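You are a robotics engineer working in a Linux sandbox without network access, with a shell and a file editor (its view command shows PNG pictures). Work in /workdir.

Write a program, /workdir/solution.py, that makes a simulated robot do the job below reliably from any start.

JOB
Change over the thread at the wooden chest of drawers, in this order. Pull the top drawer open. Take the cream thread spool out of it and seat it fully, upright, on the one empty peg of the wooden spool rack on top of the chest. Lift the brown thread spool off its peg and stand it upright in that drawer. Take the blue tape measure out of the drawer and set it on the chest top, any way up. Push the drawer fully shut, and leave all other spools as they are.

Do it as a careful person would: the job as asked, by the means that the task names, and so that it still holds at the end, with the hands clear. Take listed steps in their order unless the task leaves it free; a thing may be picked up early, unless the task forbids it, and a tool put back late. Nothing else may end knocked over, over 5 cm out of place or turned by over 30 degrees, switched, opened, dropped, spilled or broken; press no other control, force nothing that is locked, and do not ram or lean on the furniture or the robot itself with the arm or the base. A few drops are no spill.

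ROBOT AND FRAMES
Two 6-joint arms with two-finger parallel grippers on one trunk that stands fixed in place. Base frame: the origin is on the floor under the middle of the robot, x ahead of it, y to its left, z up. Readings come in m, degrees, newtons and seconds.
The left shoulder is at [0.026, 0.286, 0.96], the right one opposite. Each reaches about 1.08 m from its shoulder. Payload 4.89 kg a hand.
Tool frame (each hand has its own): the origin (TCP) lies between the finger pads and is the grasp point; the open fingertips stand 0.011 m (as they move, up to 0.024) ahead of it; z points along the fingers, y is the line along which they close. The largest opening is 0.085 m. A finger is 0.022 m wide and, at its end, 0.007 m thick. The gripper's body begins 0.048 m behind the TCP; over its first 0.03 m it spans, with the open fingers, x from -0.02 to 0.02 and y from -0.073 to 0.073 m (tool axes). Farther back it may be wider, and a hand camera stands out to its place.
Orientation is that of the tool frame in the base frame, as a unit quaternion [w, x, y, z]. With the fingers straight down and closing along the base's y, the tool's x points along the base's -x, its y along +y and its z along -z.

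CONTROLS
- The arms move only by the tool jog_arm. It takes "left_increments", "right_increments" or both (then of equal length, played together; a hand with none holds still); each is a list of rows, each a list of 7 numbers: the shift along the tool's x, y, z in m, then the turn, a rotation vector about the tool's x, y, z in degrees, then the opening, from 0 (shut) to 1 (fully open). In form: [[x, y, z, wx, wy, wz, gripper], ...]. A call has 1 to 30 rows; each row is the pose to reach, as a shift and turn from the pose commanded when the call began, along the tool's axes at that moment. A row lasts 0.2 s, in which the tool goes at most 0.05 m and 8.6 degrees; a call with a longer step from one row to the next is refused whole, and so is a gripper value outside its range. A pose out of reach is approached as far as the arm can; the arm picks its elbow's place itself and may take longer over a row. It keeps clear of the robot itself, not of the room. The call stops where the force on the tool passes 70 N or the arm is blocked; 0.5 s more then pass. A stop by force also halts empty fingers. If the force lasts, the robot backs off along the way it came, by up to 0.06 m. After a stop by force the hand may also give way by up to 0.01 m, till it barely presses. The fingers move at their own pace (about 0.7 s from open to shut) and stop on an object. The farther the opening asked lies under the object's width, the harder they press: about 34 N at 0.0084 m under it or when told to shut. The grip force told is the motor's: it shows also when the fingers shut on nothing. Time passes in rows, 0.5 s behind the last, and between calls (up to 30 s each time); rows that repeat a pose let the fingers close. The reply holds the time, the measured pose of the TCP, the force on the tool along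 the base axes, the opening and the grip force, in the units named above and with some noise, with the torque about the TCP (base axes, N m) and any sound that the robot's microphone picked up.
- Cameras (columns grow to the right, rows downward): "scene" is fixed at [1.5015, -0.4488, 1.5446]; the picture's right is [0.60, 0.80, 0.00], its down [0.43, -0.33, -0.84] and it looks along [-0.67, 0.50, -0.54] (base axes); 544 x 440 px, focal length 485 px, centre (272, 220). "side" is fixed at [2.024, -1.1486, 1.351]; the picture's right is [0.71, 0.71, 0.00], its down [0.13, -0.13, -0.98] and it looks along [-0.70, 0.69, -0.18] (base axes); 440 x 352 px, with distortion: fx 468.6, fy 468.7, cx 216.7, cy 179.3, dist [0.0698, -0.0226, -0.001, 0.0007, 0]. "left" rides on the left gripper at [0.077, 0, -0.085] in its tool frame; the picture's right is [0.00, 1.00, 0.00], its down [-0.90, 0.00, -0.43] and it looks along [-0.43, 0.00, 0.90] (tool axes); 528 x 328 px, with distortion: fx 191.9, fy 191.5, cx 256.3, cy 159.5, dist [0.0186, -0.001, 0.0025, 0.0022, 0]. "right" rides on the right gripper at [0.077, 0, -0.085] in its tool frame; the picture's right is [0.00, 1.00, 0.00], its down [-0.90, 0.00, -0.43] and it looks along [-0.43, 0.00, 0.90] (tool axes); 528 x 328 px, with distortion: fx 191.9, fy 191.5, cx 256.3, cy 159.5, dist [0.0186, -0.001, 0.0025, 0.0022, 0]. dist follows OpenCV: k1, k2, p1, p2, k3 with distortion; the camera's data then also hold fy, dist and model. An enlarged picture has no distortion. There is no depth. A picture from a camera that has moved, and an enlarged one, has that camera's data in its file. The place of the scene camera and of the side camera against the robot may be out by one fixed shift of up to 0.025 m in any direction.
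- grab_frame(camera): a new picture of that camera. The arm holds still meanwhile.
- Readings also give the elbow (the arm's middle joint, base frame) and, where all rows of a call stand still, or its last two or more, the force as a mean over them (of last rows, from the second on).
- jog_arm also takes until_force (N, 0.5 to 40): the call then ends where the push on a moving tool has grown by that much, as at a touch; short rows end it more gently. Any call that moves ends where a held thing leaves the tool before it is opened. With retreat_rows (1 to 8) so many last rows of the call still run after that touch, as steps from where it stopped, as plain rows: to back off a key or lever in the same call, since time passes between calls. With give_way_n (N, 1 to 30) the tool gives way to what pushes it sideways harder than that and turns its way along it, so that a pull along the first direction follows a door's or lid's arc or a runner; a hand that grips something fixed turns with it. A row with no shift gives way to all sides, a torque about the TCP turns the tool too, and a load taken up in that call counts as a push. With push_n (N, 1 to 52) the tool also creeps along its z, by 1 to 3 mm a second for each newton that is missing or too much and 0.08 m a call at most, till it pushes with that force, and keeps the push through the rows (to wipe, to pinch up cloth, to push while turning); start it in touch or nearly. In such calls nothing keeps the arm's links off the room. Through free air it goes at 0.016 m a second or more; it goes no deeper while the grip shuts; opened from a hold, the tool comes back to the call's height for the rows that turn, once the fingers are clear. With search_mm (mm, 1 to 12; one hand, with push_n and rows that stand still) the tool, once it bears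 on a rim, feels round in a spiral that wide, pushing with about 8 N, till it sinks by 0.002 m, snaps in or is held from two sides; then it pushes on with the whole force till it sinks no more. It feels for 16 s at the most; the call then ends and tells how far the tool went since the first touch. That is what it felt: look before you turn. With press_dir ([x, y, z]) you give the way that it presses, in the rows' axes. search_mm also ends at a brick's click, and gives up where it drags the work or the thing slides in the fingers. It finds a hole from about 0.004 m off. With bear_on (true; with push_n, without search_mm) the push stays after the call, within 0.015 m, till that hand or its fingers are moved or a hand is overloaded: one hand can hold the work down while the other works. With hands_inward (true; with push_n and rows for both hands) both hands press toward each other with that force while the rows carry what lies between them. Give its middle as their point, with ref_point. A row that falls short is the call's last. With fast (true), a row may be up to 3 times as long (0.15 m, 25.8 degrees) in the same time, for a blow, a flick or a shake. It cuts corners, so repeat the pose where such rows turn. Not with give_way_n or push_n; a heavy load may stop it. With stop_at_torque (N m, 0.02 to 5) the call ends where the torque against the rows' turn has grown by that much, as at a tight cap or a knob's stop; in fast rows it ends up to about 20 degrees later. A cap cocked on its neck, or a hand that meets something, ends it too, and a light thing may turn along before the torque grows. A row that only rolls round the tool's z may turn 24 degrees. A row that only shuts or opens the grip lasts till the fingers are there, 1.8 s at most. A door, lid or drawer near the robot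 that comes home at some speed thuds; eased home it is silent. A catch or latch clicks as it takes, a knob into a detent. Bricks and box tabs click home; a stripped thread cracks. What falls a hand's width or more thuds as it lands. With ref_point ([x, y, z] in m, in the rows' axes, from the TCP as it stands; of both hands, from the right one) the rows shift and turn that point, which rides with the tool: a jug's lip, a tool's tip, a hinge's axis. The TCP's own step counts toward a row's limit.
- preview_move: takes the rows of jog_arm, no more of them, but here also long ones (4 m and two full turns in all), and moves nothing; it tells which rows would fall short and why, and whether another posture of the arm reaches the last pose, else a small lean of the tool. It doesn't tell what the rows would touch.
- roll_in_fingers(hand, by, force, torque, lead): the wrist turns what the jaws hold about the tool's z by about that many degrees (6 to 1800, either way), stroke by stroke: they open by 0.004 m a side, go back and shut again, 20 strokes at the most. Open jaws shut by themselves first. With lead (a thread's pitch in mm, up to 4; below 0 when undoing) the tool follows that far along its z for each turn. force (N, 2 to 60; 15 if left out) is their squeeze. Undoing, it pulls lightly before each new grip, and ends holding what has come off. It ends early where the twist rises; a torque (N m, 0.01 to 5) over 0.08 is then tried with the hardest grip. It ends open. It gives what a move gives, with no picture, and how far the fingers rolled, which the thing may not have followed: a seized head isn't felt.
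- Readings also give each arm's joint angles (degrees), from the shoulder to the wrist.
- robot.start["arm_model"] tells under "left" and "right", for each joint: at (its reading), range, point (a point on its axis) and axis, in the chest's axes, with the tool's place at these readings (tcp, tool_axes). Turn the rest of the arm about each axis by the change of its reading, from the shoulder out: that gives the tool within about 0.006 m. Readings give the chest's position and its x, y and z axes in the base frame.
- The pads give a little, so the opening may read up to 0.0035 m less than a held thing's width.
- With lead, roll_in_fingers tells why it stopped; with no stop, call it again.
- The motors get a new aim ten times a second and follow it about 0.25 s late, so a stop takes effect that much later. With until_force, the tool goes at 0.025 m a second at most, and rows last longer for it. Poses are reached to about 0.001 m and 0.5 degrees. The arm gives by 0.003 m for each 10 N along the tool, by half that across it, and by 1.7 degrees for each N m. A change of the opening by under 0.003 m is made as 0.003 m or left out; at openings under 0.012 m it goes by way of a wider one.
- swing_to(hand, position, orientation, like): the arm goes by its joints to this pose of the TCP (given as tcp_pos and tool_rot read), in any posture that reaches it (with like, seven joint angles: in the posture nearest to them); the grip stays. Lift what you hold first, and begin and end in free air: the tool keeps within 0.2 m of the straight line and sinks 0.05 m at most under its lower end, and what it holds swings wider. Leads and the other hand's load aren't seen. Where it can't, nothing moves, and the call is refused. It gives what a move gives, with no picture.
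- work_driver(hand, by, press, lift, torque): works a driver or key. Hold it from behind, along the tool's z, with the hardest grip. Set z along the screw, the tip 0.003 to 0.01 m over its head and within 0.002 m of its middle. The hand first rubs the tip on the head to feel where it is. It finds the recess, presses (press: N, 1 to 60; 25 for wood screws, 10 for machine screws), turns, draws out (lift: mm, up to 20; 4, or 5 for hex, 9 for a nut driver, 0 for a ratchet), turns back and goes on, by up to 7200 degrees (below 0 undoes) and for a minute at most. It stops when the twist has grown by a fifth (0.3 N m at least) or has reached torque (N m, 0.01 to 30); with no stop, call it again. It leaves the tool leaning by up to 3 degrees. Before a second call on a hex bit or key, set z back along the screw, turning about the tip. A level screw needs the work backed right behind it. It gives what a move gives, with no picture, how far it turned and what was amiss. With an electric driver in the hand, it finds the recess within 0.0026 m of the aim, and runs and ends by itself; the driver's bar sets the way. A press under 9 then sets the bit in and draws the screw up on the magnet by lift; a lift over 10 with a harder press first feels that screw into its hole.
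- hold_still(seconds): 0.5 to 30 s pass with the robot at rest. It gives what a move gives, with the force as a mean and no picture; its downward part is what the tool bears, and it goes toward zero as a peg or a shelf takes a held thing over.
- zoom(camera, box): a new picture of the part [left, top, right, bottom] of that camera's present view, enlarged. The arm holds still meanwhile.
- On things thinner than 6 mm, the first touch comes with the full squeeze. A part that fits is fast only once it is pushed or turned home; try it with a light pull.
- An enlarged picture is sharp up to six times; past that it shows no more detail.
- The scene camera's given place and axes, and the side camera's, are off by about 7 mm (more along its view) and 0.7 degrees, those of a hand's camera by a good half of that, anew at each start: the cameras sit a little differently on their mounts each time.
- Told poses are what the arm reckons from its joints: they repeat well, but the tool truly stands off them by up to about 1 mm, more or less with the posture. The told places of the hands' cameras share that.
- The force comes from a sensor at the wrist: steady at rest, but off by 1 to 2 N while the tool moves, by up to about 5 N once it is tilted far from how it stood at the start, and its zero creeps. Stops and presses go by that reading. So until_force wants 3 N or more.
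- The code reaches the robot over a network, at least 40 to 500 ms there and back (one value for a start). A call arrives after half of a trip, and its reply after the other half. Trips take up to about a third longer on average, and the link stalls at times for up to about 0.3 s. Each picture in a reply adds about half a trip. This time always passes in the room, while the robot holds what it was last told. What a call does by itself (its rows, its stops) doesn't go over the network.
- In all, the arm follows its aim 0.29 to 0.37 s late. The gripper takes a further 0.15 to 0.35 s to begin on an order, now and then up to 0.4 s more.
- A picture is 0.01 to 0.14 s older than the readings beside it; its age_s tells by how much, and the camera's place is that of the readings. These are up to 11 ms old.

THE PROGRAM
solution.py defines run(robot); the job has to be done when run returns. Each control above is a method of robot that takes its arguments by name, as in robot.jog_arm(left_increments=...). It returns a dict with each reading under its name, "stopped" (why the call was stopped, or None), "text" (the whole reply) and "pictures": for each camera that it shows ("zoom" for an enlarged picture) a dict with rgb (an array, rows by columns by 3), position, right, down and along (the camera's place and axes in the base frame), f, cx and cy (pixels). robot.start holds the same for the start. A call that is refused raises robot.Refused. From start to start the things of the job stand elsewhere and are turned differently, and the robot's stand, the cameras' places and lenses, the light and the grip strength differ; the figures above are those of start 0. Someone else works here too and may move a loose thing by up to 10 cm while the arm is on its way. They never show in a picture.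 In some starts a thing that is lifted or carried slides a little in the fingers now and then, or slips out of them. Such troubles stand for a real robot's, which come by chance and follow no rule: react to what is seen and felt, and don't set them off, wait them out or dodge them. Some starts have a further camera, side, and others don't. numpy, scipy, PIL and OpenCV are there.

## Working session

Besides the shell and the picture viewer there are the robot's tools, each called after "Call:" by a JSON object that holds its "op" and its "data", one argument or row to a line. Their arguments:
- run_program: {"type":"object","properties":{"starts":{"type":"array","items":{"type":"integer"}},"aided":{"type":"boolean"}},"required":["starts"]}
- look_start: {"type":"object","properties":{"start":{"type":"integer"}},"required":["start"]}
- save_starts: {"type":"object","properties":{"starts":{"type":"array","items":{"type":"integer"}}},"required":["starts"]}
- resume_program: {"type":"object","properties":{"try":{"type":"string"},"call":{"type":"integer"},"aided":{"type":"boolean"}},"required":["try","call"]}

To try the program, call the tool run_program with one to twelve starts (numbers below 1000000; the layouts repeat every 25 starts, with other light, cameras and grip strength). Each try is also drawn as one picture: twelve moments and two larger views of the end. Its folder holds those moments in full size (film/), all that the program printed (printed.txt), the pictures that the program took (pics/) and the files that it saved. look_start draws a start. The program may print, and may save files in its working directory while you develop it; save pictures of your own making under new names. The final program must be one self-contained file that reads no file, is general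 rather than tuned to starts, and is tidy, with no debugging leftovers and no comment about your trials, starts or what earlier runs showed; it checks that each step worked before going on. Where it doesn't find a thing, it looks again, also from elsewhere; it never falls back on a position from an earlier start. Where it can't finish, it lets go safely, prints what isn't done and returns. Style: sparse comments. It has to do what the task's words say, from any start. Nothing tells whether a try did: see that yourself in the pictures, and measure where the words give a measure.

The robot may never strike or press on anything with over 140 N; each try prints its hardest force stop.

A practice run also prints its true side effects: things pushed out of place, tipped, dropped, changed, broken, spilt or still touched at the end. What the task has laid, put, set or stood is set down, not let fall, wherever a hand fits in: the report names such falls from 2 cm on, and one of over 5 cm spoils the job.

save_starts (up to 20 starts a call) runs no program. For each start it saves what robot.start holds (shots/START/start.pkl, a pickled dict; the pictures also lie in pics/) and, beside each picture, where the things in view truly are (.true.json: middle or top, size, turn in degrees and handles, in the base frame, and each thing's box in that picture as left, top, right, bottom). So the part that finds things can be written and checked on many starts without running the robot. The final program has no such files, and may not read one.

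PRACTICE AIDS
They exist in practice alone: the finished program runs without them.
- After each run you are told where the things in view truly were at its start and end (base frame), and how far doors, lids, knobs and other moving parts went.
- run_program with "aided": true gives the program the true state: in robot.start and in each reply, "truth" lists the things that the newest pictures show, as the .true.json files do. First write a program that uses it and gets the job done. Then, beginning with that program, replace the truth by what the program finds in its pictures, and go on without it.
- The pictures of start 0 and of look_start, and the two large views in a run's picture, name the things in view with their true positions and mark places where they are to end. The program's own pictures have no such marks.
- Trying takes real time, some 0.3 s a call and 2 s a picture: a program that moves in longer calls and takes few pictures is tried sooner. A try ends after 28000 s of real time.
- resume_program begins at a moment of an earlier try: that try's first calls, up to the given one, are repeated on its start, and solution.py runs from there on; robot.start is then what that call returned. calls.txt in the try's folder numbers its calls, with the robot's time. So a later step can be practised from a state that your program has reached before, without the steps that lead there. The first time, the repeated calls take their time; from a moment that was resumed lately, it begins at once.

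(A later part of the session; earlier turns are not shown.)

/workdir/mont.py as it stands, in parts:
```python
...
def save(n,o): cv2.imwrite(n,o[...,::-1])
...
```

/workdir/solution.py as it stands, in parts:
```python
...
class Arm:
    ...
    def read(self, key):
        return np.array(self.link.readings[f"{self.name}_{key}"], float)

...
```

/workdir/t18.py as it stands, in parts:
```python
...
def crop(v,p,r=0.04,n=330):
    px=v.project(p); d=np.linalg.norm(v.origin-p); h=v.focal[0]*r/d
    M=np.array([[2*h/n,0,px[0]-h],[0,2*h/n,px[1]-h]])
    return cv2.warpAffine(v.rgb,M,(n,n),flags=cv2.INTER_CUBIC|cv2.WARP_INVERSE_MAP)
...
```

Call:
{"op": "run_program", "data": {
  "starts": [213,217,218,219,220,221,222,223,224,225,226,227],
  "aided": false
}}

```text
start 213: the program ran to its end; ended at 338 s after 128 calls; force stops 0; side effects: none; picture: runs/048_start213/film.png
truly, at the start (base frame, m): top notions chest drawer middle [1.0, 0.228, 0.81], slid to 0.0 (shut 0.0, open 0.343); free peg top [0.727, 0.106, 0.962], turned 0.0 degrees; thread spool middle [0.773, 0.314, 0.989], turned 0.0 degrees; notions chest top top [1.0, 0.295, 0.95], turned 0.0 degrees; thread spool middle [0.727, 0.21, 0.989], turned 0.0 degrees; thread spool middle [0.727, 0.262, 0.989], turned 0.0 degrees; thread spool middle [0.727, 0.158, 0.989], turned 0.0 degrees; thread spool middle [0.727, 0.314, 0.989], turned 0.0 degrees; thread spool middle [0.773, 0.21, 0.989], turned 0.0 degrees; thread spool middle [0.773, 0.262, 0.989], turned 0.0 degrees; spool rack middle [0.75, 0.21, 0.975], turned 0.0 degrees; thread spool middle [0.773, 0.158, 0.989], turned 0.0 degrees; thread spool middle [0.773, 0.106, 0.989], turned 0.0 degrees
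truly, at the end (base frame, m): top notions chest drawer middle [1.0, 0.228, 0.81], slid to 0.0 (shut 0.0, open 0.343); thread spool middle [0.728, 0.107, 0.989], turned 62.0 degrees; free peg top [0.727, 0.106, 0.962], turned 0.0 degrees; thread spool middle [0.701, 0.222, 0.796], turned -65.0 degrees; tape measure middle [0.651, 0.12, 0.983], turned 135.0 degrees; notions chest top top [1.0, 0.295, 0.95], turned 0.0 degrees; thread spool middle [0.727, 0.21, 0.989], turned 0.0 degrees; thread spool middle [0.727, 0.262, 0.989], turned 0.0 degrees; thread spool middle [0.727, 0.158, 0.989], turned 0.0 degrees; thread spool middle [0.727, 0.314, 0.989], turned 0.0 degrees; thread spool middle [0.773, 0.21, 0.989], turned 0.0 degrees; thread spool middle [0.773, 0.262, 0.989], turned 0.0 degrees; spool rack middle [0.75, 0.21, 0.975], turned 0.0 degrees; thread spool middle [0.773, 0.158, 0.989], turned 0.0 degrees; thread spool middle [0.773, 0.106, 0.989], turned 0.0 degrees
truly, parts that move: top notions chest drawer slides from 0 (shut) to 343 (open) mm: 0 at the start, 0 to 343 on the way, 0 at the end; second notions chest drawer slides from 0 (shut) to 343 (open) mm: 0 at the start, 0 to 0 on the way, 0 at the end
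Done.

start 217: the program ran to its end; ended at 289 s after 103 calls; force stops 0; side effects: none; picture: runs/048_start217/film.png
truly, at the start (base frame, m): top notions chest drawer middle [0.797, 0.051, 0.81], slid to 0.0 (shut 0.0, open 0.343); free peg top [0.904, 0.33, 0.962], turned -135.0 degrees; thread spool middle [1.019, 0.151, 0.989], turned -135.0 degrees; notions chest top top [0.845, 0.004, 0.95], turned -135.0 degrees; measuring jug middle [0.704, -0.138, 1.022], turned -135.0 degrees
truly, at the end (base frame, m): top notions chest drawer middle [0.797, 0.051, 0.81], slid to 0.0 (shut 0.0, open 0.343); thread spool middle [0.907, 0.331, 0.989], turned -6.0 degrees; free peg top [0.906, 0.33, 0.962], turned -135.0 degrees; thread spool middle [0.736, -0.14, 0.796], turned 113.0 degrees; tape measure middle [0.826, 0.222, 0.983], turned -60.0 degrees; notions chest top top [0.845, 0.004, 0.95], turned -135.0 degrees; measuring jug middle [0.704, -0.138, 1.022], turned -135.0 degrees
truly, parts that move: top notions chest drawer slides from 0 (shut) to 343 (open) mm: 0 at the start, 0 to 343 on the way, 0 at the end; second notions chest drawer slides from 0 (shut) to 343 (open) mm: 0 at the start, 0 to 0 on the way, 0 at the end
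Done.

start 218: the program ran to its end; ended at 316 s after 112 calls; force stops 0; side effects: none; picture: runs/048_start218/film.png
truly, at the start (base frame, m): top notions chest drawer middle [0.9, 0.228, 0.81], slid to 0.0 (shut 0.0, open 0.343); free peg top [0.627, 0.106, 0.962], turned 0.0 degrees; thread spool middle [0.673, 0.314, 0.989], turned 0.0 degrees; notions chest top top [0.9, 0.295, 0.95], turned 0.0 degrees; thread spool middle [0.627, 0.314, 0.989], turned 0.0 degrees; thread spool middle [0.627, 0.262, 0.989], turned 0.0 degrees; thread spool middle [0.673, 0.262, 0.989], turned 0.0 degrees; thread spool middle [0.627, 0.21, 0.989], turned 0.0 degrees; thread spool middle [0.673, 0.21, 0.989], turned 0.0 degrees; thread spool middle [0.627, 0.158, 0.989], turned 0.0 degrees; spool rack middle [0.65, 0.21, 0.975], turned 0.0 degrees; thread spool middle [0.673, 0.158, 0.989], turned 0.0 degrees; thread spool middle [0.673, 0.106, 0.989], turned 0.0 degrees; fabric offcut middle [0.893, 0.291, 0.951], its own corners [[0.787, 0.428, 0.95], [0.778, 0.175, 0.952], [0.983, 0.161, 0.951], [0.992, 0.413, 0.955]], 100% lying open
truly, at the end (base frame, m): top notions chest drawer middle [0.9, 0.228, 0.81], slid to 0.0 (shut 0.0, open 0.343); thread spool middle [0.627, 0.105, 0.989], turned -174.0 degrees; free peg top [0.627, 0.106, 0.962], turned 0.0 degrees; thread spool middle [0.641, 0.221, 0.796], turned -79.0 degrees; tape measure middle [0.548, 0.128, 0.983], turned -180.0 degrees; notions chest top top [0.9, 0.295, 0.95], turned 0.0 degrees; thread spool middle [0.627, 0.314, 0.989], turned 0.0 degrees; thread spool middle [0.627, 0.262, 0.989], turned 0.0 degrees; thread spool middle [0.673, 0.262, 0.989], turned 0.0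 degrees; thread spool middle [0.627, 0.21, 0.989], turned 0.0 degrees; thread spool middle [0.673, 0.21, 0.989], turned 0.0 degrees; thread spool middle [0.627, 0.158, 0.989], turned 0.0 degrees; spool rack middle [0.65, 0.21, 0.975], turned 0.0 degrees; thread spool middle [0.673, 0.158, 0.989], turned 0.0 degrees; thread spool middle [0.673, 0.106, 0.989], turned 0.0 degrees; fabric offcut middle [0.893, 0.291, 0.951], its own corners [[0.787, 0.428, 0.95], [0.778, 0.175, 0.952], [0.983, 0.161, 0.951], [0.992, 0.413, 0.955]], 100% lying open
truly, parts that move: top notions chest drawer slides from 0 (shut) to 343 (open) mm: 0 at the start, 0 to 343 on the way, 0 at the end; second notions chest drawer slides from 0 (shut) to 343 (open) mm: 0 at the start, 0 to 0 on the way, 0 at the end
Done.

start 219: the program ran to its end; ended at 339 s after 121 calls; force stops 0; side effects: none; picture: runs/048_start219/film.png
truly, at the start (base frame, m): top notions chest drawer middle [0.9, 0.228, 0.81], slid to 0.0 (shut 0.0, open 0.343); free peg top [0.627, 0.106, 0.962], turned 0.0 degrees; thread spool middle [0.673, 0.314, 0.989], turned 0.0 degrees; notions chest top top [0.9, 0.295, 0.95], turned 0.0 degrees; thread spool middle [0.627, 0.262, 0.989], turned 0.0 degrees; thread spool middle [0.627, 0.21, 0.989], turned 0.0 degrees; thread spool middle [0.627, 0.314, 0.989], turned 0.0 degrees; thread spool middle [0.627, 0.158, 0.989], turned 0.0 degrees; thread spool middle [0.673, 0.262, 0.989], turned 0.0 degrees; thread spool middle [0.673, 0.21, 0.989], turned 0.0 degrees; thread spool middle [0.673, 0.158, 0.989], turned 0.0 degrees; spool rack middle [0.65, 0.21, 0.975], turned 0.0 degrees; thread spool middle [0.673, 0.106, 0.989],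 turned 0.0 degrees
truly, at the end (base frame, m): top notions chest drawer middle [0.9, 0.228, 0.81], slid to -0.0 (shut 0.0, open 0.343); thread spool middle [0.628, 0.105, 0.989], turned -56.0 degrees; free peg top [0.627, 0.106, 0.962], turned 0.0 degrees; thread spool middle [0.602, 0.242, 0.796], turned -59.0 degrees; tape measure middle [0.759, 0.129, 0.983], turned -75.0 degrees; notions chest top top [0.9, 0.295, 0.95], turned 0.0 degrees; thread spool middle [0.627, 0.262, 0.989], turned 0.0 degrees; thread spool middle [0.627, 0.21, 0.989], turned 0.0 degrees; thread spool middle [0.627, 0.314, 0.989], turned 0.0 degrees; thread spool middle [0.627, 0.158, 0.989], turned 0.0 degrees; thread spool middle [0.673, 0.262, 0.989], turned 0.0 degrees; thread spool middle [0.673, 0.21, 0.989], turned 0.0 degrees; thread spool middle [0.673, 0.158, 0.989], turned 0.0 degrees; spool rack middle [0.65, 0.21, 0.975], turned 0.0 degrees; thread spool middle [0.673, 0.106, 0.989], turned 0.0 degrees
truly, parts that move: top notions chest drawer slides from 0 (shut) to 343 (open) mm: 0 at the start, 0 to 343 on the way, -0 at the end; second notions chest drawer slides from 0 (shut) to 343 (open) mm: 0 at the start, 0 to 0 on the way, 0 at the end
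Done.

start 220: the program ran to its end; ended at 275 s after 100 calls; force stops 0; side effects: none; picture: runs/048_start220/film.png
truly, at the start (base frame, m): top notions chest drawer middle [0.797, 0.051, 0.81], slid to 0.0 (shut 0.0, open 0.343); free peg top [0.904, 0.33, 0.962], turned -135.0 degrees; thread spool middle [1.019, 0.151, 0.989], turned -135.0 degrees; notions chest top top [0.845, 0.004, 0.95], turned -135.0 degrees; measuring jug middle [0.704, -0.138, 1.022], turned -135.0 degrees
truly, at the end (base frame, m): top notions chest drawer middle [0.797, 0.051, 0.81], slid to -0.0 (shut 0.0, open 0.343); thread spool middle [0.904, 0.33, 0.989], turned -174.0 degrees; free peg top [0.904, 0.33, 0.962], turned -135.0 degrees; thread spool middle [0.821, -0.058, 0.796], turned 105.0 degrees; tape measure middle [0.833, 0.226, 0.983], turned 60.0 degrees; notions chest top top [0.845, 0.004, 0.95], turned -135.0 degrees; measuring jug middle [0.704, -0.138, 1.022], turned -135.0 degrees
truly, parts that move: top notions chest drawer slides from 0 (shut) to 343 (open) mm: 0 at the start, 0 to 343 on the way, -0 at the end; second notions chest drawer slides from 0 (shut) to 343 (open) mm: 0 at the start, 0 to 0 on the way, 0 at the end
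Done.

start 221: the program ran to its end; ended at 320 s after 117 calls; force stops 0; side effects: none; picture: runs/048_start221/film.png
truly, at the start (base frame, m): top notions chest drawer middle [0.9, 0.228, 0.81], slid to 0.0 (shut 0.0, open 0.343); free peg top [0.627, 0.106, 0.962], turned 0.0 degrees; thread spool middle [0.673, 0.314, 0.989], turned 0.0 degrees; notions chest top top [0.9, 0.295, 0.95], turned 0.0 degrees; thread spool middle [0.627, 0.158, 0.989], turned 0.0 degrees; thread spool middle [0.627, 0.21, 0.989], turned 0.0 degrees; thread spool middle [0.627, 0.262, 0.989], turned 0.0 degrees; thread spool middle [0.627, 0.314, 0.989], turned 0.0 degrees; thread spool middle [0.673, 0.158, 0.989], turned 0.0 degrees; thread spool middle [0.673, 0.21, 0.989], turned 0.0 degrees; thread spool middle [0.673, 0.106, 0.989], turned 0.0 degrees; thread spool middle [0.673, 0.262, 0.989], turned 0.0 degrees; spool rack middle [0.65, 0.21, 0.975], turned 0.0 degrees
truly, at the end (base frame, m): top notions chest drawer middle [0.9, 0.228, 0.81], slid to 0.0 (shut 0.0, open 0.343); thread spool middle [0.627, 0.107, 0.989], turned -8.0 degrees; free peg top [0.627, 0.106, 0.962], turned 0.0 degrees; thread spool middle [0.602, 0.242, 0.796], turned -65.0 degrees; tape measure middle [0.79, 0.119, 0.983], turned 180.0 degrees; notions chest top top [0.9, 0.295, 0.95], turned 0.0 degrees; thread spool middle [0.627, 0.158, 0.989], turned 0.0 degrees; thread spool middle [0.627, 0.21, 0.989], turned 0.0 degrees; thread spool middle [0.627, 0.262, 0.989], turned 0.0 degrees; thread spool middle [0.627, 0.314, 0.989], turned 0.0 degrees; thread spool middle [0.673, 0.158, 0.989], turned 0.0 degrees; thread spool middle [0.673, 0.21, 0.989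], turned 0.0 degrees; thread spool middle [0.673, 0.106, 0.989], turned 0.0 degrees; thread spool middle [0.673, 0.262, 0.989], turned 0.0 degrees; spool rack middle [0.65, 0.21, 0.975], turned 0.0 degrees
truly, parts that move: top notions chest drawer slides from 0 (shut) to 343 (open) mm: 0 at the start, 0 to 343 on the way, 0 at the end; second notions chest drawer slides from 0 (shut) to 343 (open) mm: 0 at the start, 0 to 0 on the way, 0 at the end
Done.

start 222: the program ran to its end; ended at 297 s after 103 calls; force stops 0; side effects: none; picture: runs/048_start222/film.png
truly, at the start (base frame, m): top notions chest drawer middle [0.797, 0.051, 0.81], slid to 0.0 (shut 0.0, open 0.343); free peg top [0.904, 0.33, 0.962], turned -135.0 degrees; thread spool middle [1.019, 0.151, 0.989], turned -135.0 degrees; notions chest top top [0.845, 0.004, 0.95], turned -135.0 degrees; measuring jug middle [0.704, -0.138, 1.022], turned -135.0 degrees
truly, at the end (base frame, m): top notions chest drawer middle [0.797, 0.051, 0.81], slid to 0.0 (shut 0.0, open 0.343); thread spool middle [0.906, 0.331, 0.989], turned 77.0 degrees; free peg top [0.904, 0.33, 0.962], turned -135.0 degrees; thread spool middle [0.821, -0.057, 0.796], turned 119.0 degrees; tape measure middle [0.621, 0.015, 0.983], turned 90.0 degrees; notions chest top top [0.845, 0.004, 0.95], turned -135.0 degrees; measuring jug middle [0.704, -0.138, 1.022], turned -135.0 degrees
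truly, parts that move: top notions chest drawer slides from 0 (shut) to 343 (open) mm: 0 at the start, 0 to 343 on the way, 0 at the end; second notions chest drawer slides from 0 (shut) to 343 (open) mm: 0 at the start, 0 to 0 on the way, 0 at the end
Done.

start 223: the program ran to its end; ended at 291 s after 111 calls; force stops 0; side effects: none; picture: runs/048_start223/film.png
truly, at the start (base frame, m): top notions chest drawer middle [0.9, 0.228, 0.81], slid to 0.0 (shut 0.0, open 0.343); free peg top [0.627, 0.106, 0.962], turned 0.0 degrees; thread spool middle [0.673, 0.314, 0.989], turned 0.0 degrees; notions chest top top [0.9, 0.295, 0.95], turned 0.0 degrees; thread spool middle [0.627, 0.158, 0.989], turned 0.0 degrees; thread spool middle [0.627, 0.21, 0.989], turned 0.0 degrees; thread spool middle [0.627, 0.262, 0.989], turned 0.0 degrees; thread spool middle [0.627, 0.314, 0.989], turned 0.0 degrees; thread spool middle [0.673, 0.158, 0.989], turned 0.0 degrees; thread spool middle [0.673, 0.106, 0.989], turned 0.0 degrees; thread spool middle [0.673, 0.21, 0.989], turned 0.0 degrees; spool rack middle [0.65, 0.21, 0.975], turned 0.0 degrees; thread spool middle [0.673, 0.262, 0.989], turned 0.0 degrees
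truly, at the end (base frame, m): top notions chest drawer middle [0.9, 0.228, 0.81], slid to 0.0 (shut 0.0, open 0.343); thread spool middle [0.627, 0.106, 0.989], turned -93.0 degrees; free peg top [0.627, 0.106, 0.962], turned 0.0 degrees; thread spool middle [0.601, 0.221, 0.796], turned -64.0 degrees; tape measure middle [0.55, 0.12, 0.983], turned -30.0 degrees; notions chest top top [0.9, 0.295, 0.95], turned 0.0 degrees; thread spool middle [0.627, 0.158, 0.989], turned 0.0 degrees; thread spool middle [0.627, 0.21, 0.989], turned 0.0 degrees; thread spool middle [0.627, 0.262, 0.989], turned 0.0 degrees; thread spool middle [0.627, 0.314, 0.989], turned 0.0 degrees; thread spool middle [0.673, 0.158, 0.989], turned 0.0 degrees; thread spool middle [0.673, 0.106, 0.989], turned 0.0 degrees; thread spool middle [0.673, 0.21, 0.989], turned 0.0 degrees; spool rack middle [0.65, 0.21, 0.975], turned 0.0 degrees; thread spool middle [0.673, 0.262, 0.989], turned 0.0 degrees
truly, parts that move: top notions chest drawer slides from 0 (shut) to 343 (open) mm: 0 at the start, 0 to 343 on the way, 0 at the end; second notions chest drawer slides from 0 (shut) to 343 (open) mm: 0 at the start, 0 to 0 on the way, 0 at the end
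Done.

start 224: the program ran to its end; ended at 366 s after 172 calls; force stops 0; side effects: spool cream was dragged, not carried; picture: runs/048_start224/film.png
truly, at the start (base frame, m): top notions chest drawer middle [0.4, -0.828, 0.81], slid to 0.0 (shut 0.0, open 0.343); free peg top [0.673, -0.706, 0.962], turned -180.0 degrees; thread spool middle [0.627, -0.914, 0.989], turned -180.0 degrees; notions chest top top [0.4, -0.895, 0.95], turned -180.0 degrees; measuring jug middle [0.2, -0.895, 1.022], turned -180.0 degrees; fabric offcut middle [0.407, -0.891, 0.951], its own corners [[0.514, -1.028, 0.95], [0.523, -0.775, 0.952], [0.318, -0.761, 0.951], [0.309, -1.013, 0.955]], 100% lying open
truly, at the end (base frame, m): top notions chest drawer middle [0.4, -0.708, 0.81], slid to 0.1192 (shut 0.0, open 0.343); thread spool middle [0.668, -0.634, 0.796], turned 36.0 degrees; free peg top [0.673, -0.706, 0.962], turned -180.0 degrees; thread spool middle [0.627, -0.914, 0.989], turned -180.0 degrees; notions chest top top [0.4, -0.895, 0.95], turned -180.0 degrees; measuring jug middle [0.2, -0.895, 1.022], turned -180.0 degrees; fabric offcut middle [0.407, -0.891, 0.951], its own corners [[0.514, -1.028, 0.95], [0.523, -0.775, 0.952], [0.318, -0.761, 0.951], [0.309, -1.013, 0.955]], 100% lying open
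truly, parts that move: top notions chest drawer slides from 0 (shut) to 343 (open) mm: 0 at the start, 0 to 119.2 on the way, 119.2 at the end; small spray bottle trigger turns from 0 (shut) to 20 (open) degrees: -0 at the start, -0 to -0 on the way, -0 at the end; second notions chest drawer slides from 0 (shut) to 343 (open) mm: 0 at the start, 0 to 0 on the way, 0 at the end
seat cream: it is out of the hands' reach
seat cream: it is out of the hands' reach
seat cream: it is out of the hands' reach
seat cream: it is out of the hands' reach
seat cream: it is out of the hands' reach
seat cream: it is out of the hands' reach
seat cream: it is out of the hands' reach
seat cream: it is out of the hands' reach
Not done: seat the cream spool; stand the brown spool in the drawer; set the tape measure on the top; shut the drawer

start 225: the program ran to its end; ended at 339 s after 117 calls; force stops 0; side effects: none; picture: runs/048_start225/film.png
truly, at the start (base frame, m): top notions chest drawer middle [0.95, 0.228, 0.81], slid to 0.0 (shut 0.0, open 0.343); free peg top [0.677, 0.106, 0.962], turned 0.0 degrees; thread spool middle [0.723, 0.314, 0.989], turned 0.0 degrees; notions chest top top [0.95, 0.295, 0.95], turned 0.0 degrees; thread spool middle [0.677, 0.21, 0.989], turned 0.0 degrees; thread spool middle [0.677, 0.262, 0.989], turned 0.0 degrees; thread spool middle [0.677, 0.158, 0.989], turned 0.0 degrees; thread spool middle [0.677, 0.314, 0.989], turned 0.0 degrees; thread spool middle [0.723, 0.21, 0.989], turned 0.0 degrees; thread spool middle [0.723, 0.262, 0.989], turned 0.0 degrees; thread spool middle [0.723, 0.158, 0.989], turned 0.0 degrees; spool rack middle [0.7, 0.21, 0.975], turned 0.0 degrees; thread spool middle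 [0.723, 0.106, 0.989], turned 0.0 degrees
truly, at the end (base frame, m): top notions chest drawer middle [0.95, 0.228, 0.81], slid to 0.0 (shut 0.0, open 0.343); thread spool middle [0.677, 0.106, 0.989], turned -8.0 degrees; free peg top [0.677, 0.106, 0.962], turned 0.0 degrees; thread spool middle [0.651, 0.242, 0.796], turned -65.0 degrees; tape measure middle [0.6, 0.12, 0.983], turned 165.0 degrees; notions chest top top [0.95, 0.295, 0.95], turned 0.0 degrees; thread spool middle [0.677, 0.21, 0.989], turned 0.0 degrees; thread spool middle [0.677, 0.262, 0.989], turned 0.0 degrees; thread spool middle [0.677, 0.158, 0.989], turned 0.0 degrees; thread spool middle [0.677, 0.314, 0.989], turned 0.0 degrees; thread spool middle [0.723, 0.21, 0.989], turned 0.0 degrees; thread spool middle [0.723, 0.262, 0.989], turned 0.0 degrees; thread spool middle [0.723, 0.158, 0.989], turned 0.0 degrees; spool rack middle [0.7, 0.21, 0.975], turned 0.0 degrees; thread spool middle [0.723, 0.106, 0.989], turned 0.0 degrees
truly, parts that move: top notions chest drawer slides from 0 (shut) to 343 (open) mm: 0 at the start, 0 to 343 on the way, 0 at the end; second notions chest drawer slides from 0 (shut) to 343 (open) mm: 0 at the start, 0 to 0 on the way, 0 at the end
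Done.

start 226: the program ran to its end; ended at 289 s after 97 calls; force stops 0; side effects: none; picture: runs/048_start226/film.png
truly, at the start (base frame, m): top notions chest drawer middle [0.797, 0.051, 0.81], slid to 0.0 (shut 0.0, open 0.343); free peg top [0.904, 0.33, 0.962], turned -135.0 degrees; thread spool middle [1.019, 0.151, 0.989], turned -135.0 degrees; notions chest top top [0.845, 0.004, 0.95], turned -135.0 degrees; measuring jug middle [0.704, -0.138, 1.022], turned -135.0 degrees
truly, at the end (base frame, m): top notions chest drawer middle [0.797, 0.051, 0.81], slid to 0.0 (shut 0.0, open 0.343); thread spool middle [0.904, 0.33, 0.989], turned -171.0 degrees; free peg top [0.904, 0.33, 0.962], turned -135.0 degrees; thread spool middle [0.877, -0.002, 0.796], turned 104.0 degrees; tape measure middle [0.834, 0.227, 0.983], turned 135.0 degrees; notions chest top top [0.845, 0.004, 0.95], turned -135.0 degrees; measuring jug middle [0.704, -0.138, 1.022], turned -135.0 degrees
truly, parts that move: top notions chest drawer slides from 0 (shut) to 343 (open) mm: 0 at the start, 0 to 343 on the way, 0 at the end; second notions chest drawer slides from 0 (shut) to 343 (open) mm: 0 at the start, 0 to 0 on the way, 0 at the end
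Done.

start 227: the program ran to its end; ended at 264 s after 98 calls; force stops 0; side effects: none; picture: runs/048_start227/film.png
truly, at the start (base frame, m): top notions chest drawer middle [0.797, 0.051, 0.81], slid to 0.0 (shut 0.0, open 0.343); free peg top [0.904, 0.33, 0.962], turned -135.0 degrees; thread spool middle [1.019, 0.151, 0.989], turned -135.0 degrees; notions chest top top [0.845, 0.004, 0.95], turned -135.0 degrees; measuring jug middle [0.704, -0.138, 1.022], turned -135.0 degrees
truly, at the end (base frame, m): top notions chest drawer middle [0.797, 0.051, 0.81], slid to 0.0 (shut 0.0, open 0.343); thread spool middle [0.906, 0.331, 0.989], turned -14.0 degrees; free peg top [0.905, 0.33, 0.962], turned -135.0 degrees; thread spool middle [0.807, -0.072, 0.796], turned 91.0 degrees; tape measure middle [0.833, 0.226, 0.983], turned 30.0 degrees; notions chest top top [0.845, 0.004, 0.95], turned -135.0 degrees; measuring jug middle [0.704, -0.138, 1.022], turned -135.0 degrees
truly, parts that move: top notions chest drawer slides from 0 (shut) to 343 (open) mm: 0 at the start, 0 to 343 on the way, 0 at the end; second notions chest drawer slides from 0 (shut) to 343 (open) mm: 0 at the start, 0 to 0 on the way, 0 at the end
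Done.
```

```bash
cd /workdir && cp solution.py old/final_v3.py && rm -rf old/src_v10 && cp -r src old/src_v10
```

```text
(no output)
```

Call:
{"op": "run_program", "data": {
  "starts": [228,229,230,231,232,233,234,235,236,237,238,239],
  "aided": false
}}

```text
start 228: the program ran to its end; ended at 315 s after 119 calls; force stops 0; side effects: none; picture: runs/049_start228/film.png
truly, at the start (base frame, m): top notions chest drawer middle [0.797, 0.051, 0.81], slid to 0.0 (shut 0.0, open 0.343); free peg top [0.904, 0.33, 0.962], turned -135.0 degrees; thread spool middle [1.019, 0.151, 0.989], turned -135.0 degrees; notions chest top top [0.845, 0.004, 0.95], turned -135.0 degrees; measuring jug middle [0.704, -0.138, 1.022], turned -135.0 degrees
truly, at the end (base frame, m): top notions chest drawer middle [0.797, 0.051, 0.81], slid to 0.0 (shut 0.0, open 0.343); thread spool middle [0.904, 0.33, 0.989], turned 2.0 degrees; free peg top [0.904, 0.33, 0.962], turned -135.0 degrees; thread spool middle [0.736, -0.142, 0.796], turned 105.0 degrees; tape measure middle [0.628, 0.021, 0.966], turned 16.0 degrees; notions chest top top [0.845, 0.004, 0.95], turned -135.0 degrees; measuring jug middle [0.704, -0.138, 1.022], turned -135.0 degrees
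truly, parts that move: top notions chest drawer slides from 0 (shut) to 343 (open) mm: 0 at the start, 0 to 343 on the way, 0 at the end; second notions chest drawer slides from 0 (shut) to 343 (open) mm: 0 at the start, 0 to 0 on the way, 0 at the end
lay out tape: the left arm was stopped: stopped in row 11 (left hand): the held thing left the tool; the commanded pose is now the measured one
Done.

start 229: the program ran to its end; ended at 266 s after 98 calls; force stops 0; side effects: none; picture: runs/049_start229/film.png
truly, at the start (base frame, m): top notions chest drawer middle [0.797, 0.051, 0.81], slid to -0.0 (shut 0.0, open 0.343); free peg top [0.904, 0.33, 0.962], turned -135.0 degrees; thread spool middle [1.019, 0.151, 0.989], turned -135.0 degrees; notions chest top top [0.845, 0.004, 0.95], turned -135.0 degrees; measuring jug middle [0.704, -0.138, 1.022], turned -135.0 degrees
truly, at the end (base frame, m): top notions chest drawer middle [0.797, 0.051, 0.81], slid to 0.0 (shut 0.0, open 0.343); thread spool middle [0.904, 0.33, 0.989], turned -153.0 degrees; free peg top [0.904, 0.33, 0.962], turned -135.0 degrees; thread spool middle [0.806, -0.072, 0.796], turned 105.0 degrees; tape measure middle [0.789, 0.198, 0.983], turned -30.0 degrees; notions chest top top [0.845, 0.004, 0.95], turned -135.0 degrees; measuring jug middle [0.704, -0.138, 1.022], turned -135.0 degrees
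truly, parts that move: top notions chest drawer slides from 0 (shut) to 343 (open) mm: -0 at the start, -0 to 343 on the way, 0 at the end; second notions chest drawer slides from 0 (shut) to 343 (open) mm: 0 at the start, 0 to 0 on the way, 0 at the end
Done.

start 230: the program ran to its end; ended at 325 s after 114 calls; force stops 0; side effects: none; picture: runs/049_start230/film.png
truly, at the start (base frame, m): top notions chest drawer middle [1.0, 0.228, 0.81], slid to 0.0 (shut 0.0, open 0.343); free peg top [0.727, 0.106, 0.962], turned 0.0 degrees; thread spool middle [0.773, 0.314, 0.989], turned 0.0 degrees; notions chest top top [1.0, 0.295, 0.95], turned 0.0 degrees
truly, at the end (base frame, m): top notions chest drawer middle [1.0, 0.228, 0.81], slid to 0.0 (shut 0.0, open 0.343); thread spool middle [0.727, 0.106, 0.989], turned -103.0 degrees; free peg top [0.727, 0.106, 0.962], turned 0.0 degrees; thread spool middle [0.703, 0.366, 0.796], turned 169.0 degrees; tape measure middle [0.65, 0.119, 0.983], turned -121.0 degrees; notions chest top top [1.0, 0.295, 0.95], turned 0.0 degrees
truly, parts that move: top notions chest drawer slides from 0 (shut) to 343 (open) mm: 0 at the start, 0 to 343 on the way, 0 at the end; second notions chest drawer slides from 0 (shut) to 343 (open) mm: 0 at the start, 0 to 0 on the way, 0 at the end
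Done.

start 231: the program ran to its end; ended at 394 s after 130 calls; force stops 0; side effects: none; picture: runs/049_start231/film.png
truly, at the start (base frame, m): top notions chest drawer middle [0.797, 0.051, 0.81], slid to 0.0 (shut 0.0, open 0.343); free peg top [0.904, 0.33, 0.962], turned -135.0 degrees; thread spool middle [1.019, 0.151, 0.989], turned -135.0 degrees; notions chest top top [0.845, 0.004, 0.95], turned -135.0 degrees; measuring jug middle [0.704, -0.138, 1.022], turned -135.0 degrees
truly, at the end (base frame, m): top notions chest drawer middle [0.797, 0.051, 0.81], slid to -0.0 (shut 0.0, open 0.343); thread spool middle [0.905, 0.331, 0.989], turned -124.0 degrees; free peg top [0.904, 0.33, 0.962], turned -135.0 degrees; thread spool middle [0.821, -0.059, 0.796], turned 105.0 degrees; tape measure middle [0.834, 0.226, 0.983], turned 105.0 degrees; notions chest top top [0.845, 0.004, 0.95], turned -135.0 degrees; measuring jug middle [0.704, -0.138, 1.022], turned -135.0 degrees
truly, parts that move: top notions chest drawer slides from 0 (shut) to 343 (open) mm: 0 at the start, 0 to 343 on the way, -0 at the end; second notions chest drawer slides from 0 (shut) to 343 (open) mm: 0 at the start, 0 to 0 on the way, 0 at the end
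lay out tape: the left arm was stopped: stopped in row 4 (left hand): the held thing left the tool; the commanded pose is now the measured one
Done.

start 232: the program ran to its end; ended at 273 s after 102 calls; force stops 0; side effects: none; picture: runs/049_start232/film.png
truly, at the start (base frame, m): top notions chest drawer middle [0.797, 0.051, 0.81], slid to 0.0 (shut 0.0, open 0.343); free peg top [0.904, 0.33, 0.962], turned -135.0 degrees; thread spool middle [1.019, 0.151, 0.989], turned -135.0 degrees; notions chest top top [0.845, 0.004, 0.95], turned -135.0 degrees; measuring jug middle [0.704, -0.138, 1.022], turned -135.0 degrees
truly, at the end (base frame, m): top notions chest drawer middle [0.797, 0.051, 0.81], slid to 0.0 (shut 0.0, open 0.343); thread spool middle [0.905, 0.331, 0.989], turned -2.0 degrees; free peg top [0.904, 0.33, 0.962], turned -135.0 degrees; thread spool middle [0.82, -0.06, 0.796], turned 105.0 degrees; tape measure middle [0.832, 0.224, 0.983], turned 15.0 degrees; notions chest top top [0.845, 0.004, 0.95], turned -135.0 degrees; measuring jug middle [0.704, -0.138, 1.022], turned -135.0 degrees
truly, parts that move: top notions chest drawer slides from 0 (shut) to 343 (open) mm: 0 at the start, 0 to 343 on the way, 0 at the end; second notions chest drawer slides from 0 (shut) to 343 (open) mm: 0 at the start, 0 to 0 on the way, 0 at the end
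Done.

start 233: the program ran to its end; ended at 345 s after 119 calls; force stops 0; side effects: none; picture: runs/049_start233/film.png
truly, at the start (base frame, m): top notions chest drawer middle [1.0, 0.228, 0.81], slid to 0.0 (shut 0.0, open 0.343); free peg top [0.727, 0.106, 0.962], turned 0.0 degrees; thread spool middle [0.773, 0.314, 0.989], turned 0.0 degrees; notions chest top top [1.0, 0.295, 0.95], turned 0.0 degrees; thread spool middle [0.727, 0.21, 0.989], turned 0.0 degrees; thread spool middle [0.727, 0.262, 0.989], turned 0.0 degrees; thread spool middle [0.727, 0.158, 0.989], turned 0.0 degrees; thread spool middle [0.727, 0.314, 0.989], turned 0.0 degrees; thread spool middle [0.773, 0.21, 0.989], turned 0.0 degrees; thread spool middle [0.773, 0.262, 0.989], turned 0.0 degrees; spool rack middle [0.75, 0.21, 0.975], turned 0.0 degrees; thread spool middle [0.773, 0.158, 0.989], turned 0.0 degrees; thread spool middle [0.773, 0.106, 0.989], turned 0.0 degrees
truly, at the end (base frame, m): top notions chest drawer middle [1.0, 0.228, 0.81], slid to 0.0 (shut 0.0, open 0.343); thread spool middle [0.727, 0.106, 0.989], turned -49.0 degrees; free peg top [0.727, 0.106, 0.962], turned 0.0 degrees; thread spool middle [0.699, 0.302, 0.796], turned -64.0 degrees; tape measure middle [0.649, 0.121, 0.983], turned -121.0 degrees; notions chest top top [1.0, 0.295, 0.95], turned 0.0 degrees; thread spool middle [0.727, 0.21, 0.989], turned 0.0 degrees; thread spool middle [0.727, 0.262, 0.989], turned 0.0 degrees; thread spool middle [0.727, 0.158, 0.989], turned 0.0 degrees; thread spool middle [0.727, 0.314, 0.989], turned 0.0 degrees; thread spool middle [0.773, 0.21, 0.989], turned 0.0 degrees; thread spool middle [0.773, 0.262, 0.989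], turned 0.0 degrees; spool rack middle [0.75, 0.21, 0.975], turned 0.0 degrees; thread spool middle [0.773, 0.158, 0.989], turned 0.0 degrees; thread spool middle [0.773, 0.106, 0.989], turned 0.0 degrees
truly, parts that move: top notions chest drawer slides from 0 (shut) to 343 (open) mm: 0 at the start, 0 to 343 on the way, 0 at the end; second notions chest drawer slides from 0 (shut) to 343 (open) mm: 0 at the start, 0 to 0 on the way, 0 at the end
Done.

start 234: the program ran to its end; ended at 317 s after 98 calls; force stops 0; side effects: none; picture: runs/049_start234/film.png
truly, at the start (base frame, m): top notions chest drawer middle [0.797, 0.051, 0.81], slid to 0.0 (shut 0.0, open 0.343); free peg top [0.904, 0.33, 0.962], turned -135.0 degrees; thread spool middle [1.019, 0.151, 0.989], turned -135.0 degrees; notions chest top top [0.845, 0.004, 0.95], turned -135.0 degrees; measuring jug middle [0.704, -0.138, 1.022], turned -135.0 degrees
truly, at the end (base frame, m): top notions chest drawer middle [0.797, 0.051, 0.81], slid to 0.0 (shut 0.0, open 0.343); thread spool middle [0.904, 0.331, 0.989], turned 35.0 degrees; free peg top [0.904, 0.33, 0.962], turned -135.0 degrees; thread spool middle [0.737, -0.143, 0.796], turned 105.0 degrees; tape measure middle [0.834, 0.226, 0.983], turned -150.0 degrees; notions chest top top [0.845, 0.004, 0.95], turned -135.0 degrees; measuring jug middle [0.704, -0.138, 1.022], turned -135.0 degrees
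truly, parts that move: top notions chest drawer slides from 0 (shut) to 343 (open) mm: 0 at the start, 0 to 343 on the way, 0 at the end; second notions chest drawer slides from 0 (shut) to 343 (open) mm: 0 at the start, 0 to 0 on the way, 0 at the end
Done.

start 235: the program ran to its end; ended at 292 s after 97 calls; force stops 0; side effects: none; picture: runs/049_start235/film.png
truly, at the start (base frame, m): top notions chest drawer middle [0.797, 0.051, 0.81], slid to 0.0 (shut 0.0, open 0.343); free peg top [0.904, 0.33, 0.962], turned -135.0 degrees; thread spool middle [1.019, 0.151, 0.989], turned -135.0 degrees; notions chest top top [0.845, 0.004, 0.95], turned -135.0 degrees; measuring jug middle [0.704, -0.138, 1.022], turned -135.0 degrees
truly, at the end (base frame, m): top notions chest drawer middle [0.797, 0.051, 0.81], slid to 0.0 (shut 0.0, open 0.343); thread spool middle [0.904, 0.33, 0.989], turned -97.0 degrees; free peg top [0.904, 0.33, 0.962], turned -135.0 degrees; thread spool middle [0.806, -0.074, 0.796], turned 105.0 degrees; tape measure middle [0.834, 0.226, 0.983], turned -165.0 degrees; notions chest top top [0.845, 0.004, 0.95], turned -135.0 degrees; measuring jug middle [0.704, -0.138, 1.022], turned -135.0 degrees
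truly, parts that move: top notions chest drawer slides from 0 (shut) to 343 (open) mm: 0 at the start, 0 to 343 on the way, 0 at the end; second notions chest drawer slides from 0 (shut) to 343 (open) mm: 0 at the start, 0 to 0 on the way, 0 at the end
Done.

start 236: the program ran to its end; ended at 466 s after 201 calls; force stops 0; side effects: none; picture: runs/049_start236/film.png
truly, at the start (base frame, m): top notions chest drawer middle [1.0, 0.228, 0.81], slid to 0.0 (shut 0.0, open 0.343); free peg top [0.727, 0.106, 0.962], turned 0.0 degrees; thread spool middle [0.773, 0.314, 0.989], turned 0.0 degrees; notions chest top top [1.0, 0.295, 0.95], turned 0.0 degrees; thread spool middle [0.727, 0.21, 0.989], turned 0.0 degrees; thread spool middle [0.727, 0.262, 0.989], turned 0.0 degrees; thread spool middle [0.727, 0.158, 0.989], turned 0.0 degrees; thread spool middle [0.727, 0.314, 0.989], turned 0.0 degrees
truly, at the end (base frame, m): top notions chest drawer middle [1.0, 0.228, 0.81], slid to -0.0 (shut 0.0, open 0.343); thread spool middle [0.728, 0.105, 0.989], turned -137.0 degrees; free peg top [0.727, 0.106, 0.962], turned 0.0 degrees; thread spool middle [0.758, 0.325, 0.796], turned -45.0 degrees; tape measure middle [0.65, 0.302, 0.983], turned -120.0 degrees; notions chest top top [1.0, 0.295, 0.95], turned 0.0 degrees; thread spool middle [0.727, 0.21, 0.989], turned 0.0 degrees; thread spool middle [0.727, 0.262, 0.989], turned 0.0 degrees; thread spool middle [0.727, 0.158, 0.989], turned 0.0 degrees; thread spool middle [0.727, 0.314, 0.989], turned 0.0 degrees
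truly, parts that move: top notions chest drawer slides from 0 (shut) to 343 (open) mm: 0 at the start, 0 to 343 on the way, -0 at the end; second notions chest drawer slides from 0 (shut) to 343 (open) mm: 0 at the start, 0 to 0 on the way, 0 at the end
stow brown: the left arm was stopped: stopped in row 20 (left hand): the held thing left the tool; the commanded pose is now the measured one
Done.

start 237: the program ran to its end; ended at 326 s after 100 calls; force stops 0; side effects: none; picture: runs/049_start237/film.png
truly, at the start (base frame, m): top notions chest drawer middle [0.797, 0.051, 0.81], slid to 0.0 (shut 0.0, open 0.343); free peg top [0.904, 0.33, 0.962], turned -135.0 degrees; thread spool middle [1.019, 0.151, 0.989], turned -135.0 degrees; notions chest top top [0.845, 0.004, 0.95], turned -135.0 degrees; measuring jug middle [0.704, -0.138, 1.022], turned -135.0 degrees
truly, at the end (base frame, m): top notions chest drawer middle [0.797, 0.051, 0.81], slid to -0.0 (shut 0.0, open 0.343); thread spool middle [0.904, 0.33, 0.989], turned 122.0 degrees; free peg top [0.904, 0.33, 0.962], turned -135.0 degrees; thread spool middle [0.876, -0.003, 0.796], turned 105.0 degrees; tape measure middle [0.628, 0.021, 0.983], turned 90.0 degrees; notions chest top top [0.845, 0.004, 0.95], turned -135.0 degrees; measuring jug middle [0.704, -0.138, 1.022], turned -135.0 degrees
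truly, parts that move: top notions chest drawer slides from 0 (shut) to 343 (open) mm: 0 at the start, 0 to 343 on the way, -0 at the end; second notions chest drawer slides from 0 (shut) to 343 (open) mm: 0 at the start, 0 to 0 on the way, 0 at the end
Done.

start 238: the program ran to its end; ended at 348 s after 116 calls; force stops 0; side effects: none; picture: runs/049_start238/film.png
truly, at the start (base frame, m): top notions chest drawer middle [1.0, 0.228, 0.81], slid to 0.0 (shut 0.0, open 0.343); free peg top [0.727, 0.106, 0.962], turned 0.0 degrees; thread spool middle [0.773, 0.314, 0.989], turned 0.0 degrees; notions chest top top [1.0, 0.295, 0.95], turned 0.0 degrees; thread spool middle [0.727, 0.314, 0.989], turned 0.0 degrees; thread spool middle [0.727, 0.262, 0.989], turned 0.0 degrees; thread spool middle [0.727, 0.21, 0.989], turned 0.0 degrees; thread spool middle [0.773, 0.262, 0.989], turned 0.0 degrees; thread spool middle [0.727, 0.158, 0.989], turned 0.0 degrees; thread spool middle [0.773, 0.21, 0.989], turned 0.0 degrees; spool rack middle [0.75, 0.21, 0.975], turned 0.0 degrees; thread spool middle [0.773, 0.158, 0.989], turned 0.0 degrees; thread spool middle [0.773, 0.106, 0.989], turned 0.0 degrees
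truly, at the end (base frame, m): top notions chest drawer middle [1.0, 0.228, 0.81], slid to 0.0 (shut 0.0, open 0.343); thread spool middle [0.728, 0.106, 0.989], turned 26.0 degrees; free peg top [0.727, 0.106, 0.962], turned 0.0 degrees; thread spool middle [0.701, 0.223, 0.796], turned -64.0 degrees; tape measure middle [0.649, 0.121, 0.983], turned 90.0 degrees; notions chest top top [1.0, 0.295, 0.95], turned 0.0 degrees; thread spool middle [0.727, 0.314, 0.989], turned 0.0 degrees; thread spool middle [0.727, 0.262, 0.989], turned 0.0 degrees; thread spool middle [0.727, 0.21, 0.989], turned 0.0 degrees; thread spool middle [0.773, 0.262, 0.989], turned 0.0 degrees; thread spool middle [0.727, 0.158, 0.989], turned 0.0 degrees; thread spool middle [0.773, 0.21, 0.989], turned 0.0 degrees; spool rack middle [0.75, 0.21, 0.975], turned 0.0 degrees; thread spool middle [0.773, 0.158, 0.989], turned 0.0 degrees; thread spool middle [0.773, 0.106, 0.989], turned 0.0 degrees
truly, parts that move: top notions chest drawer slides from 0 (shut) to 343 (open) mm: 0 at the start, 0 to 343 on the way, 0 at the end; second notions chest drawer slides from 0 (shut) to 343 (open) mm: 0 at the start, 0 to 0 on the way, 0 at the end
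Done.

start 239: the program ran to its end; ended at 403 s after 149 calls; force stops 0; side effects: none; picture: runs/049_start239/film.png
truly, at the start (base frame, m): top notions chest drawer middle [0.797, 0.051, 0.81], slid to 0.0 (shut 0.0, open 0.343); free peg top [0.904, 0.33, 0.962], turned -135.0 degrees; thread spool middle [1.019, 0.151, 0.989], turned -135.0 degrees; notions chest top top [0.845, 0.004, 0.95], turned -135.0 degrees; measuring jug middle [0.704, -0.138, 1.022], turned -135.0 degrees
truly, at the end (base frame, m): top notions chest drawer middle [0.797, 0.051, 0.81], slid to 0.0 (shut 0.0, open 0.343); thread spool middle [0.905, 0.33, 0.989], turned -91.0 degrees; free peg top [0.904, 0.33, 0.962], turned -135.0 degrees; thread spool middle [0.82, -0.057, 0.796], turned 104.0 degrees; tape measure middle [0.833, 0.227, 0.983], turned 15.0 degrees; notions chest top top [0.845, 0.004, 0.95], turned -135.0 degrees; measuring jug middle [0.704, -0.138, 1.022], turned -135.0 degrees
truly, parts that move: top notions chest drawer slides from 0 (shut) to 343 (open) mm: 0 at the start, 0 to 343 on the way, 0 at the end; second notions chest drawer slides from 0 (shut) to 343 (open) mm: 0 at the start, 0 to 0 on the way, 0 at the end
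lay out tape: the left arm was stopped: stopped in row 6 (left hand): the held thing left the tool; the commanded pose is now the measured one
lay out tape: the left arm was stopped: stopped in row 11 (left hand): the held thing left the tool; the commanded pose is now the measured one
Done.
```

```bash
cd /workdir && python3 - <<'E'
from PIL import Image
ims=[Image.open(f'runs/049_start{s}/film.png').crop((0,200,1280,600)) for s in (228,231,236,239)]
out=Image.new('RGB',(1280,1600))
for i,im in enumerate(ims): out.paste(im,(0,400*i))
out.save('v/slips049.png')
E
cmp solution.py old/final_v3.py && echo same; grep -c "dbg\|truth" solution.py; python3 -c "import ast;ast.parse(open('solution.py').read());print('parses')"
```

```text
same
0
parses
```

View /workdir/v/slips049.png

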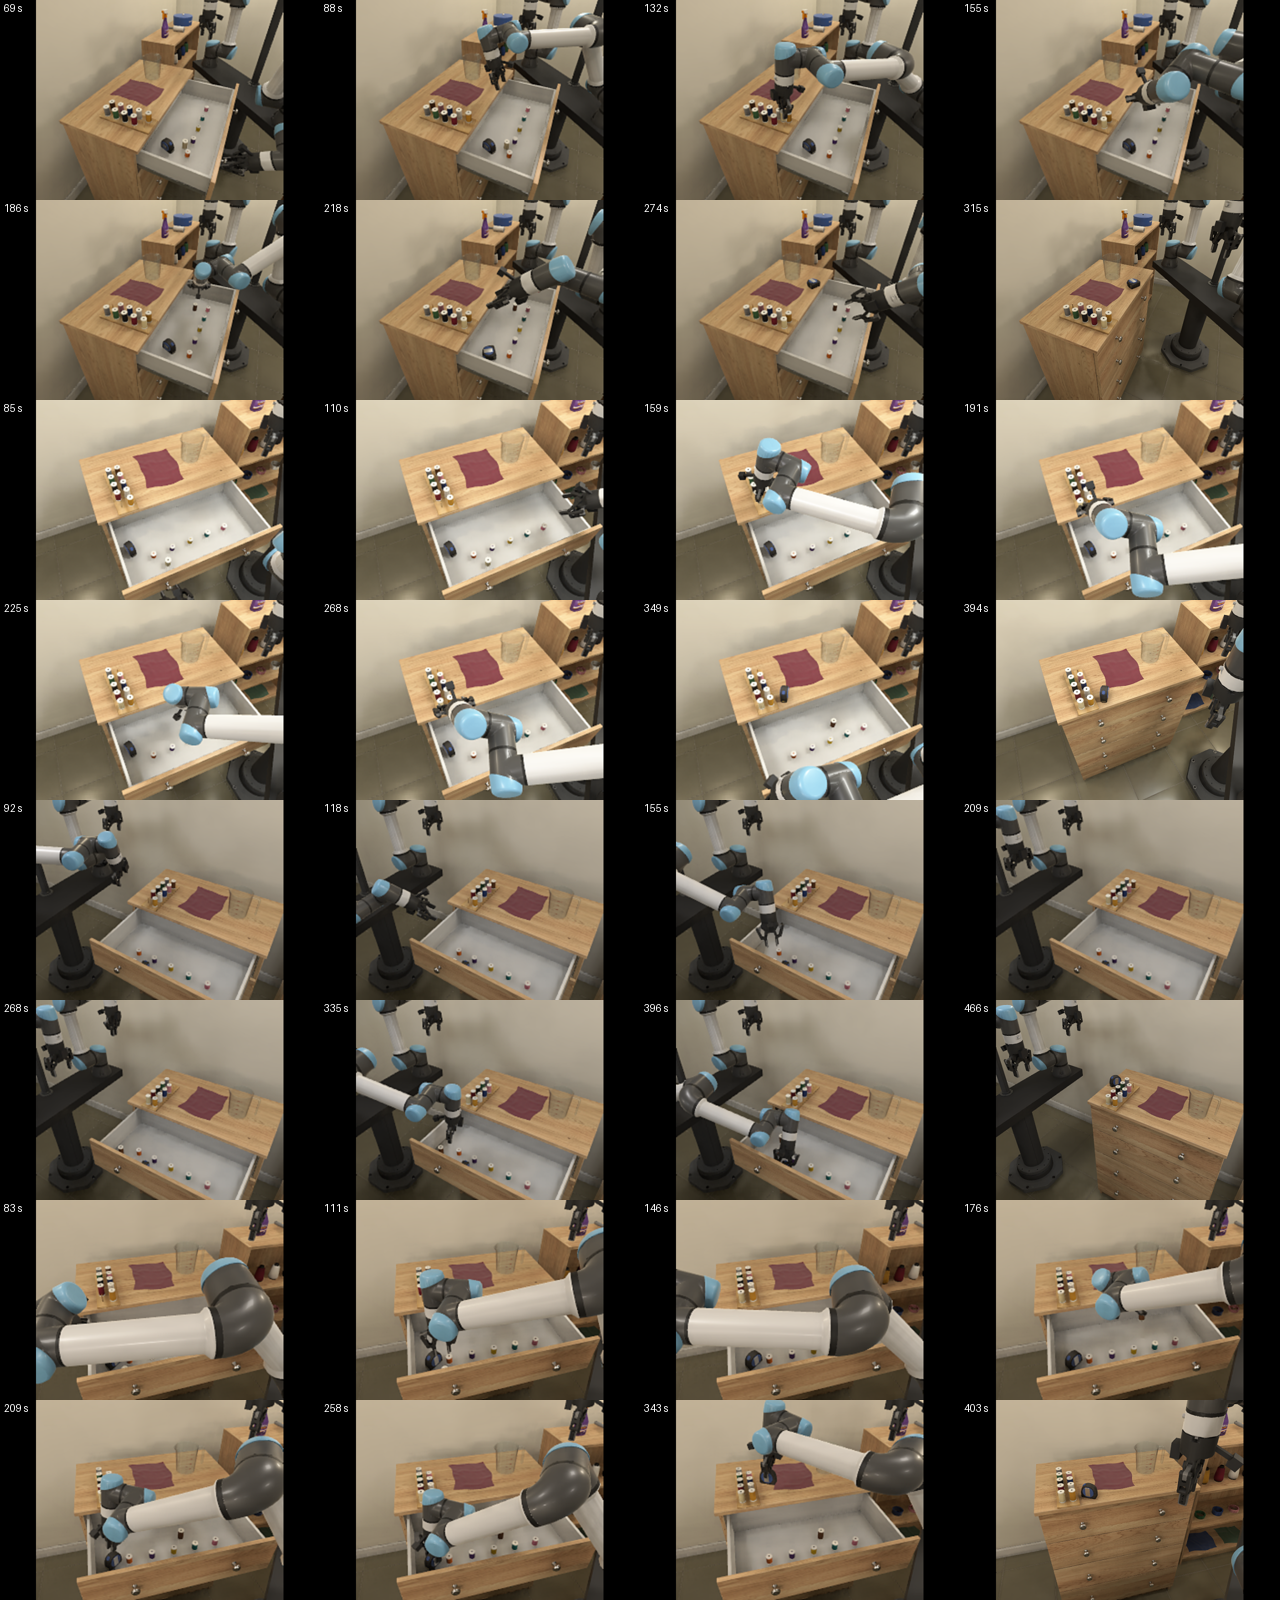

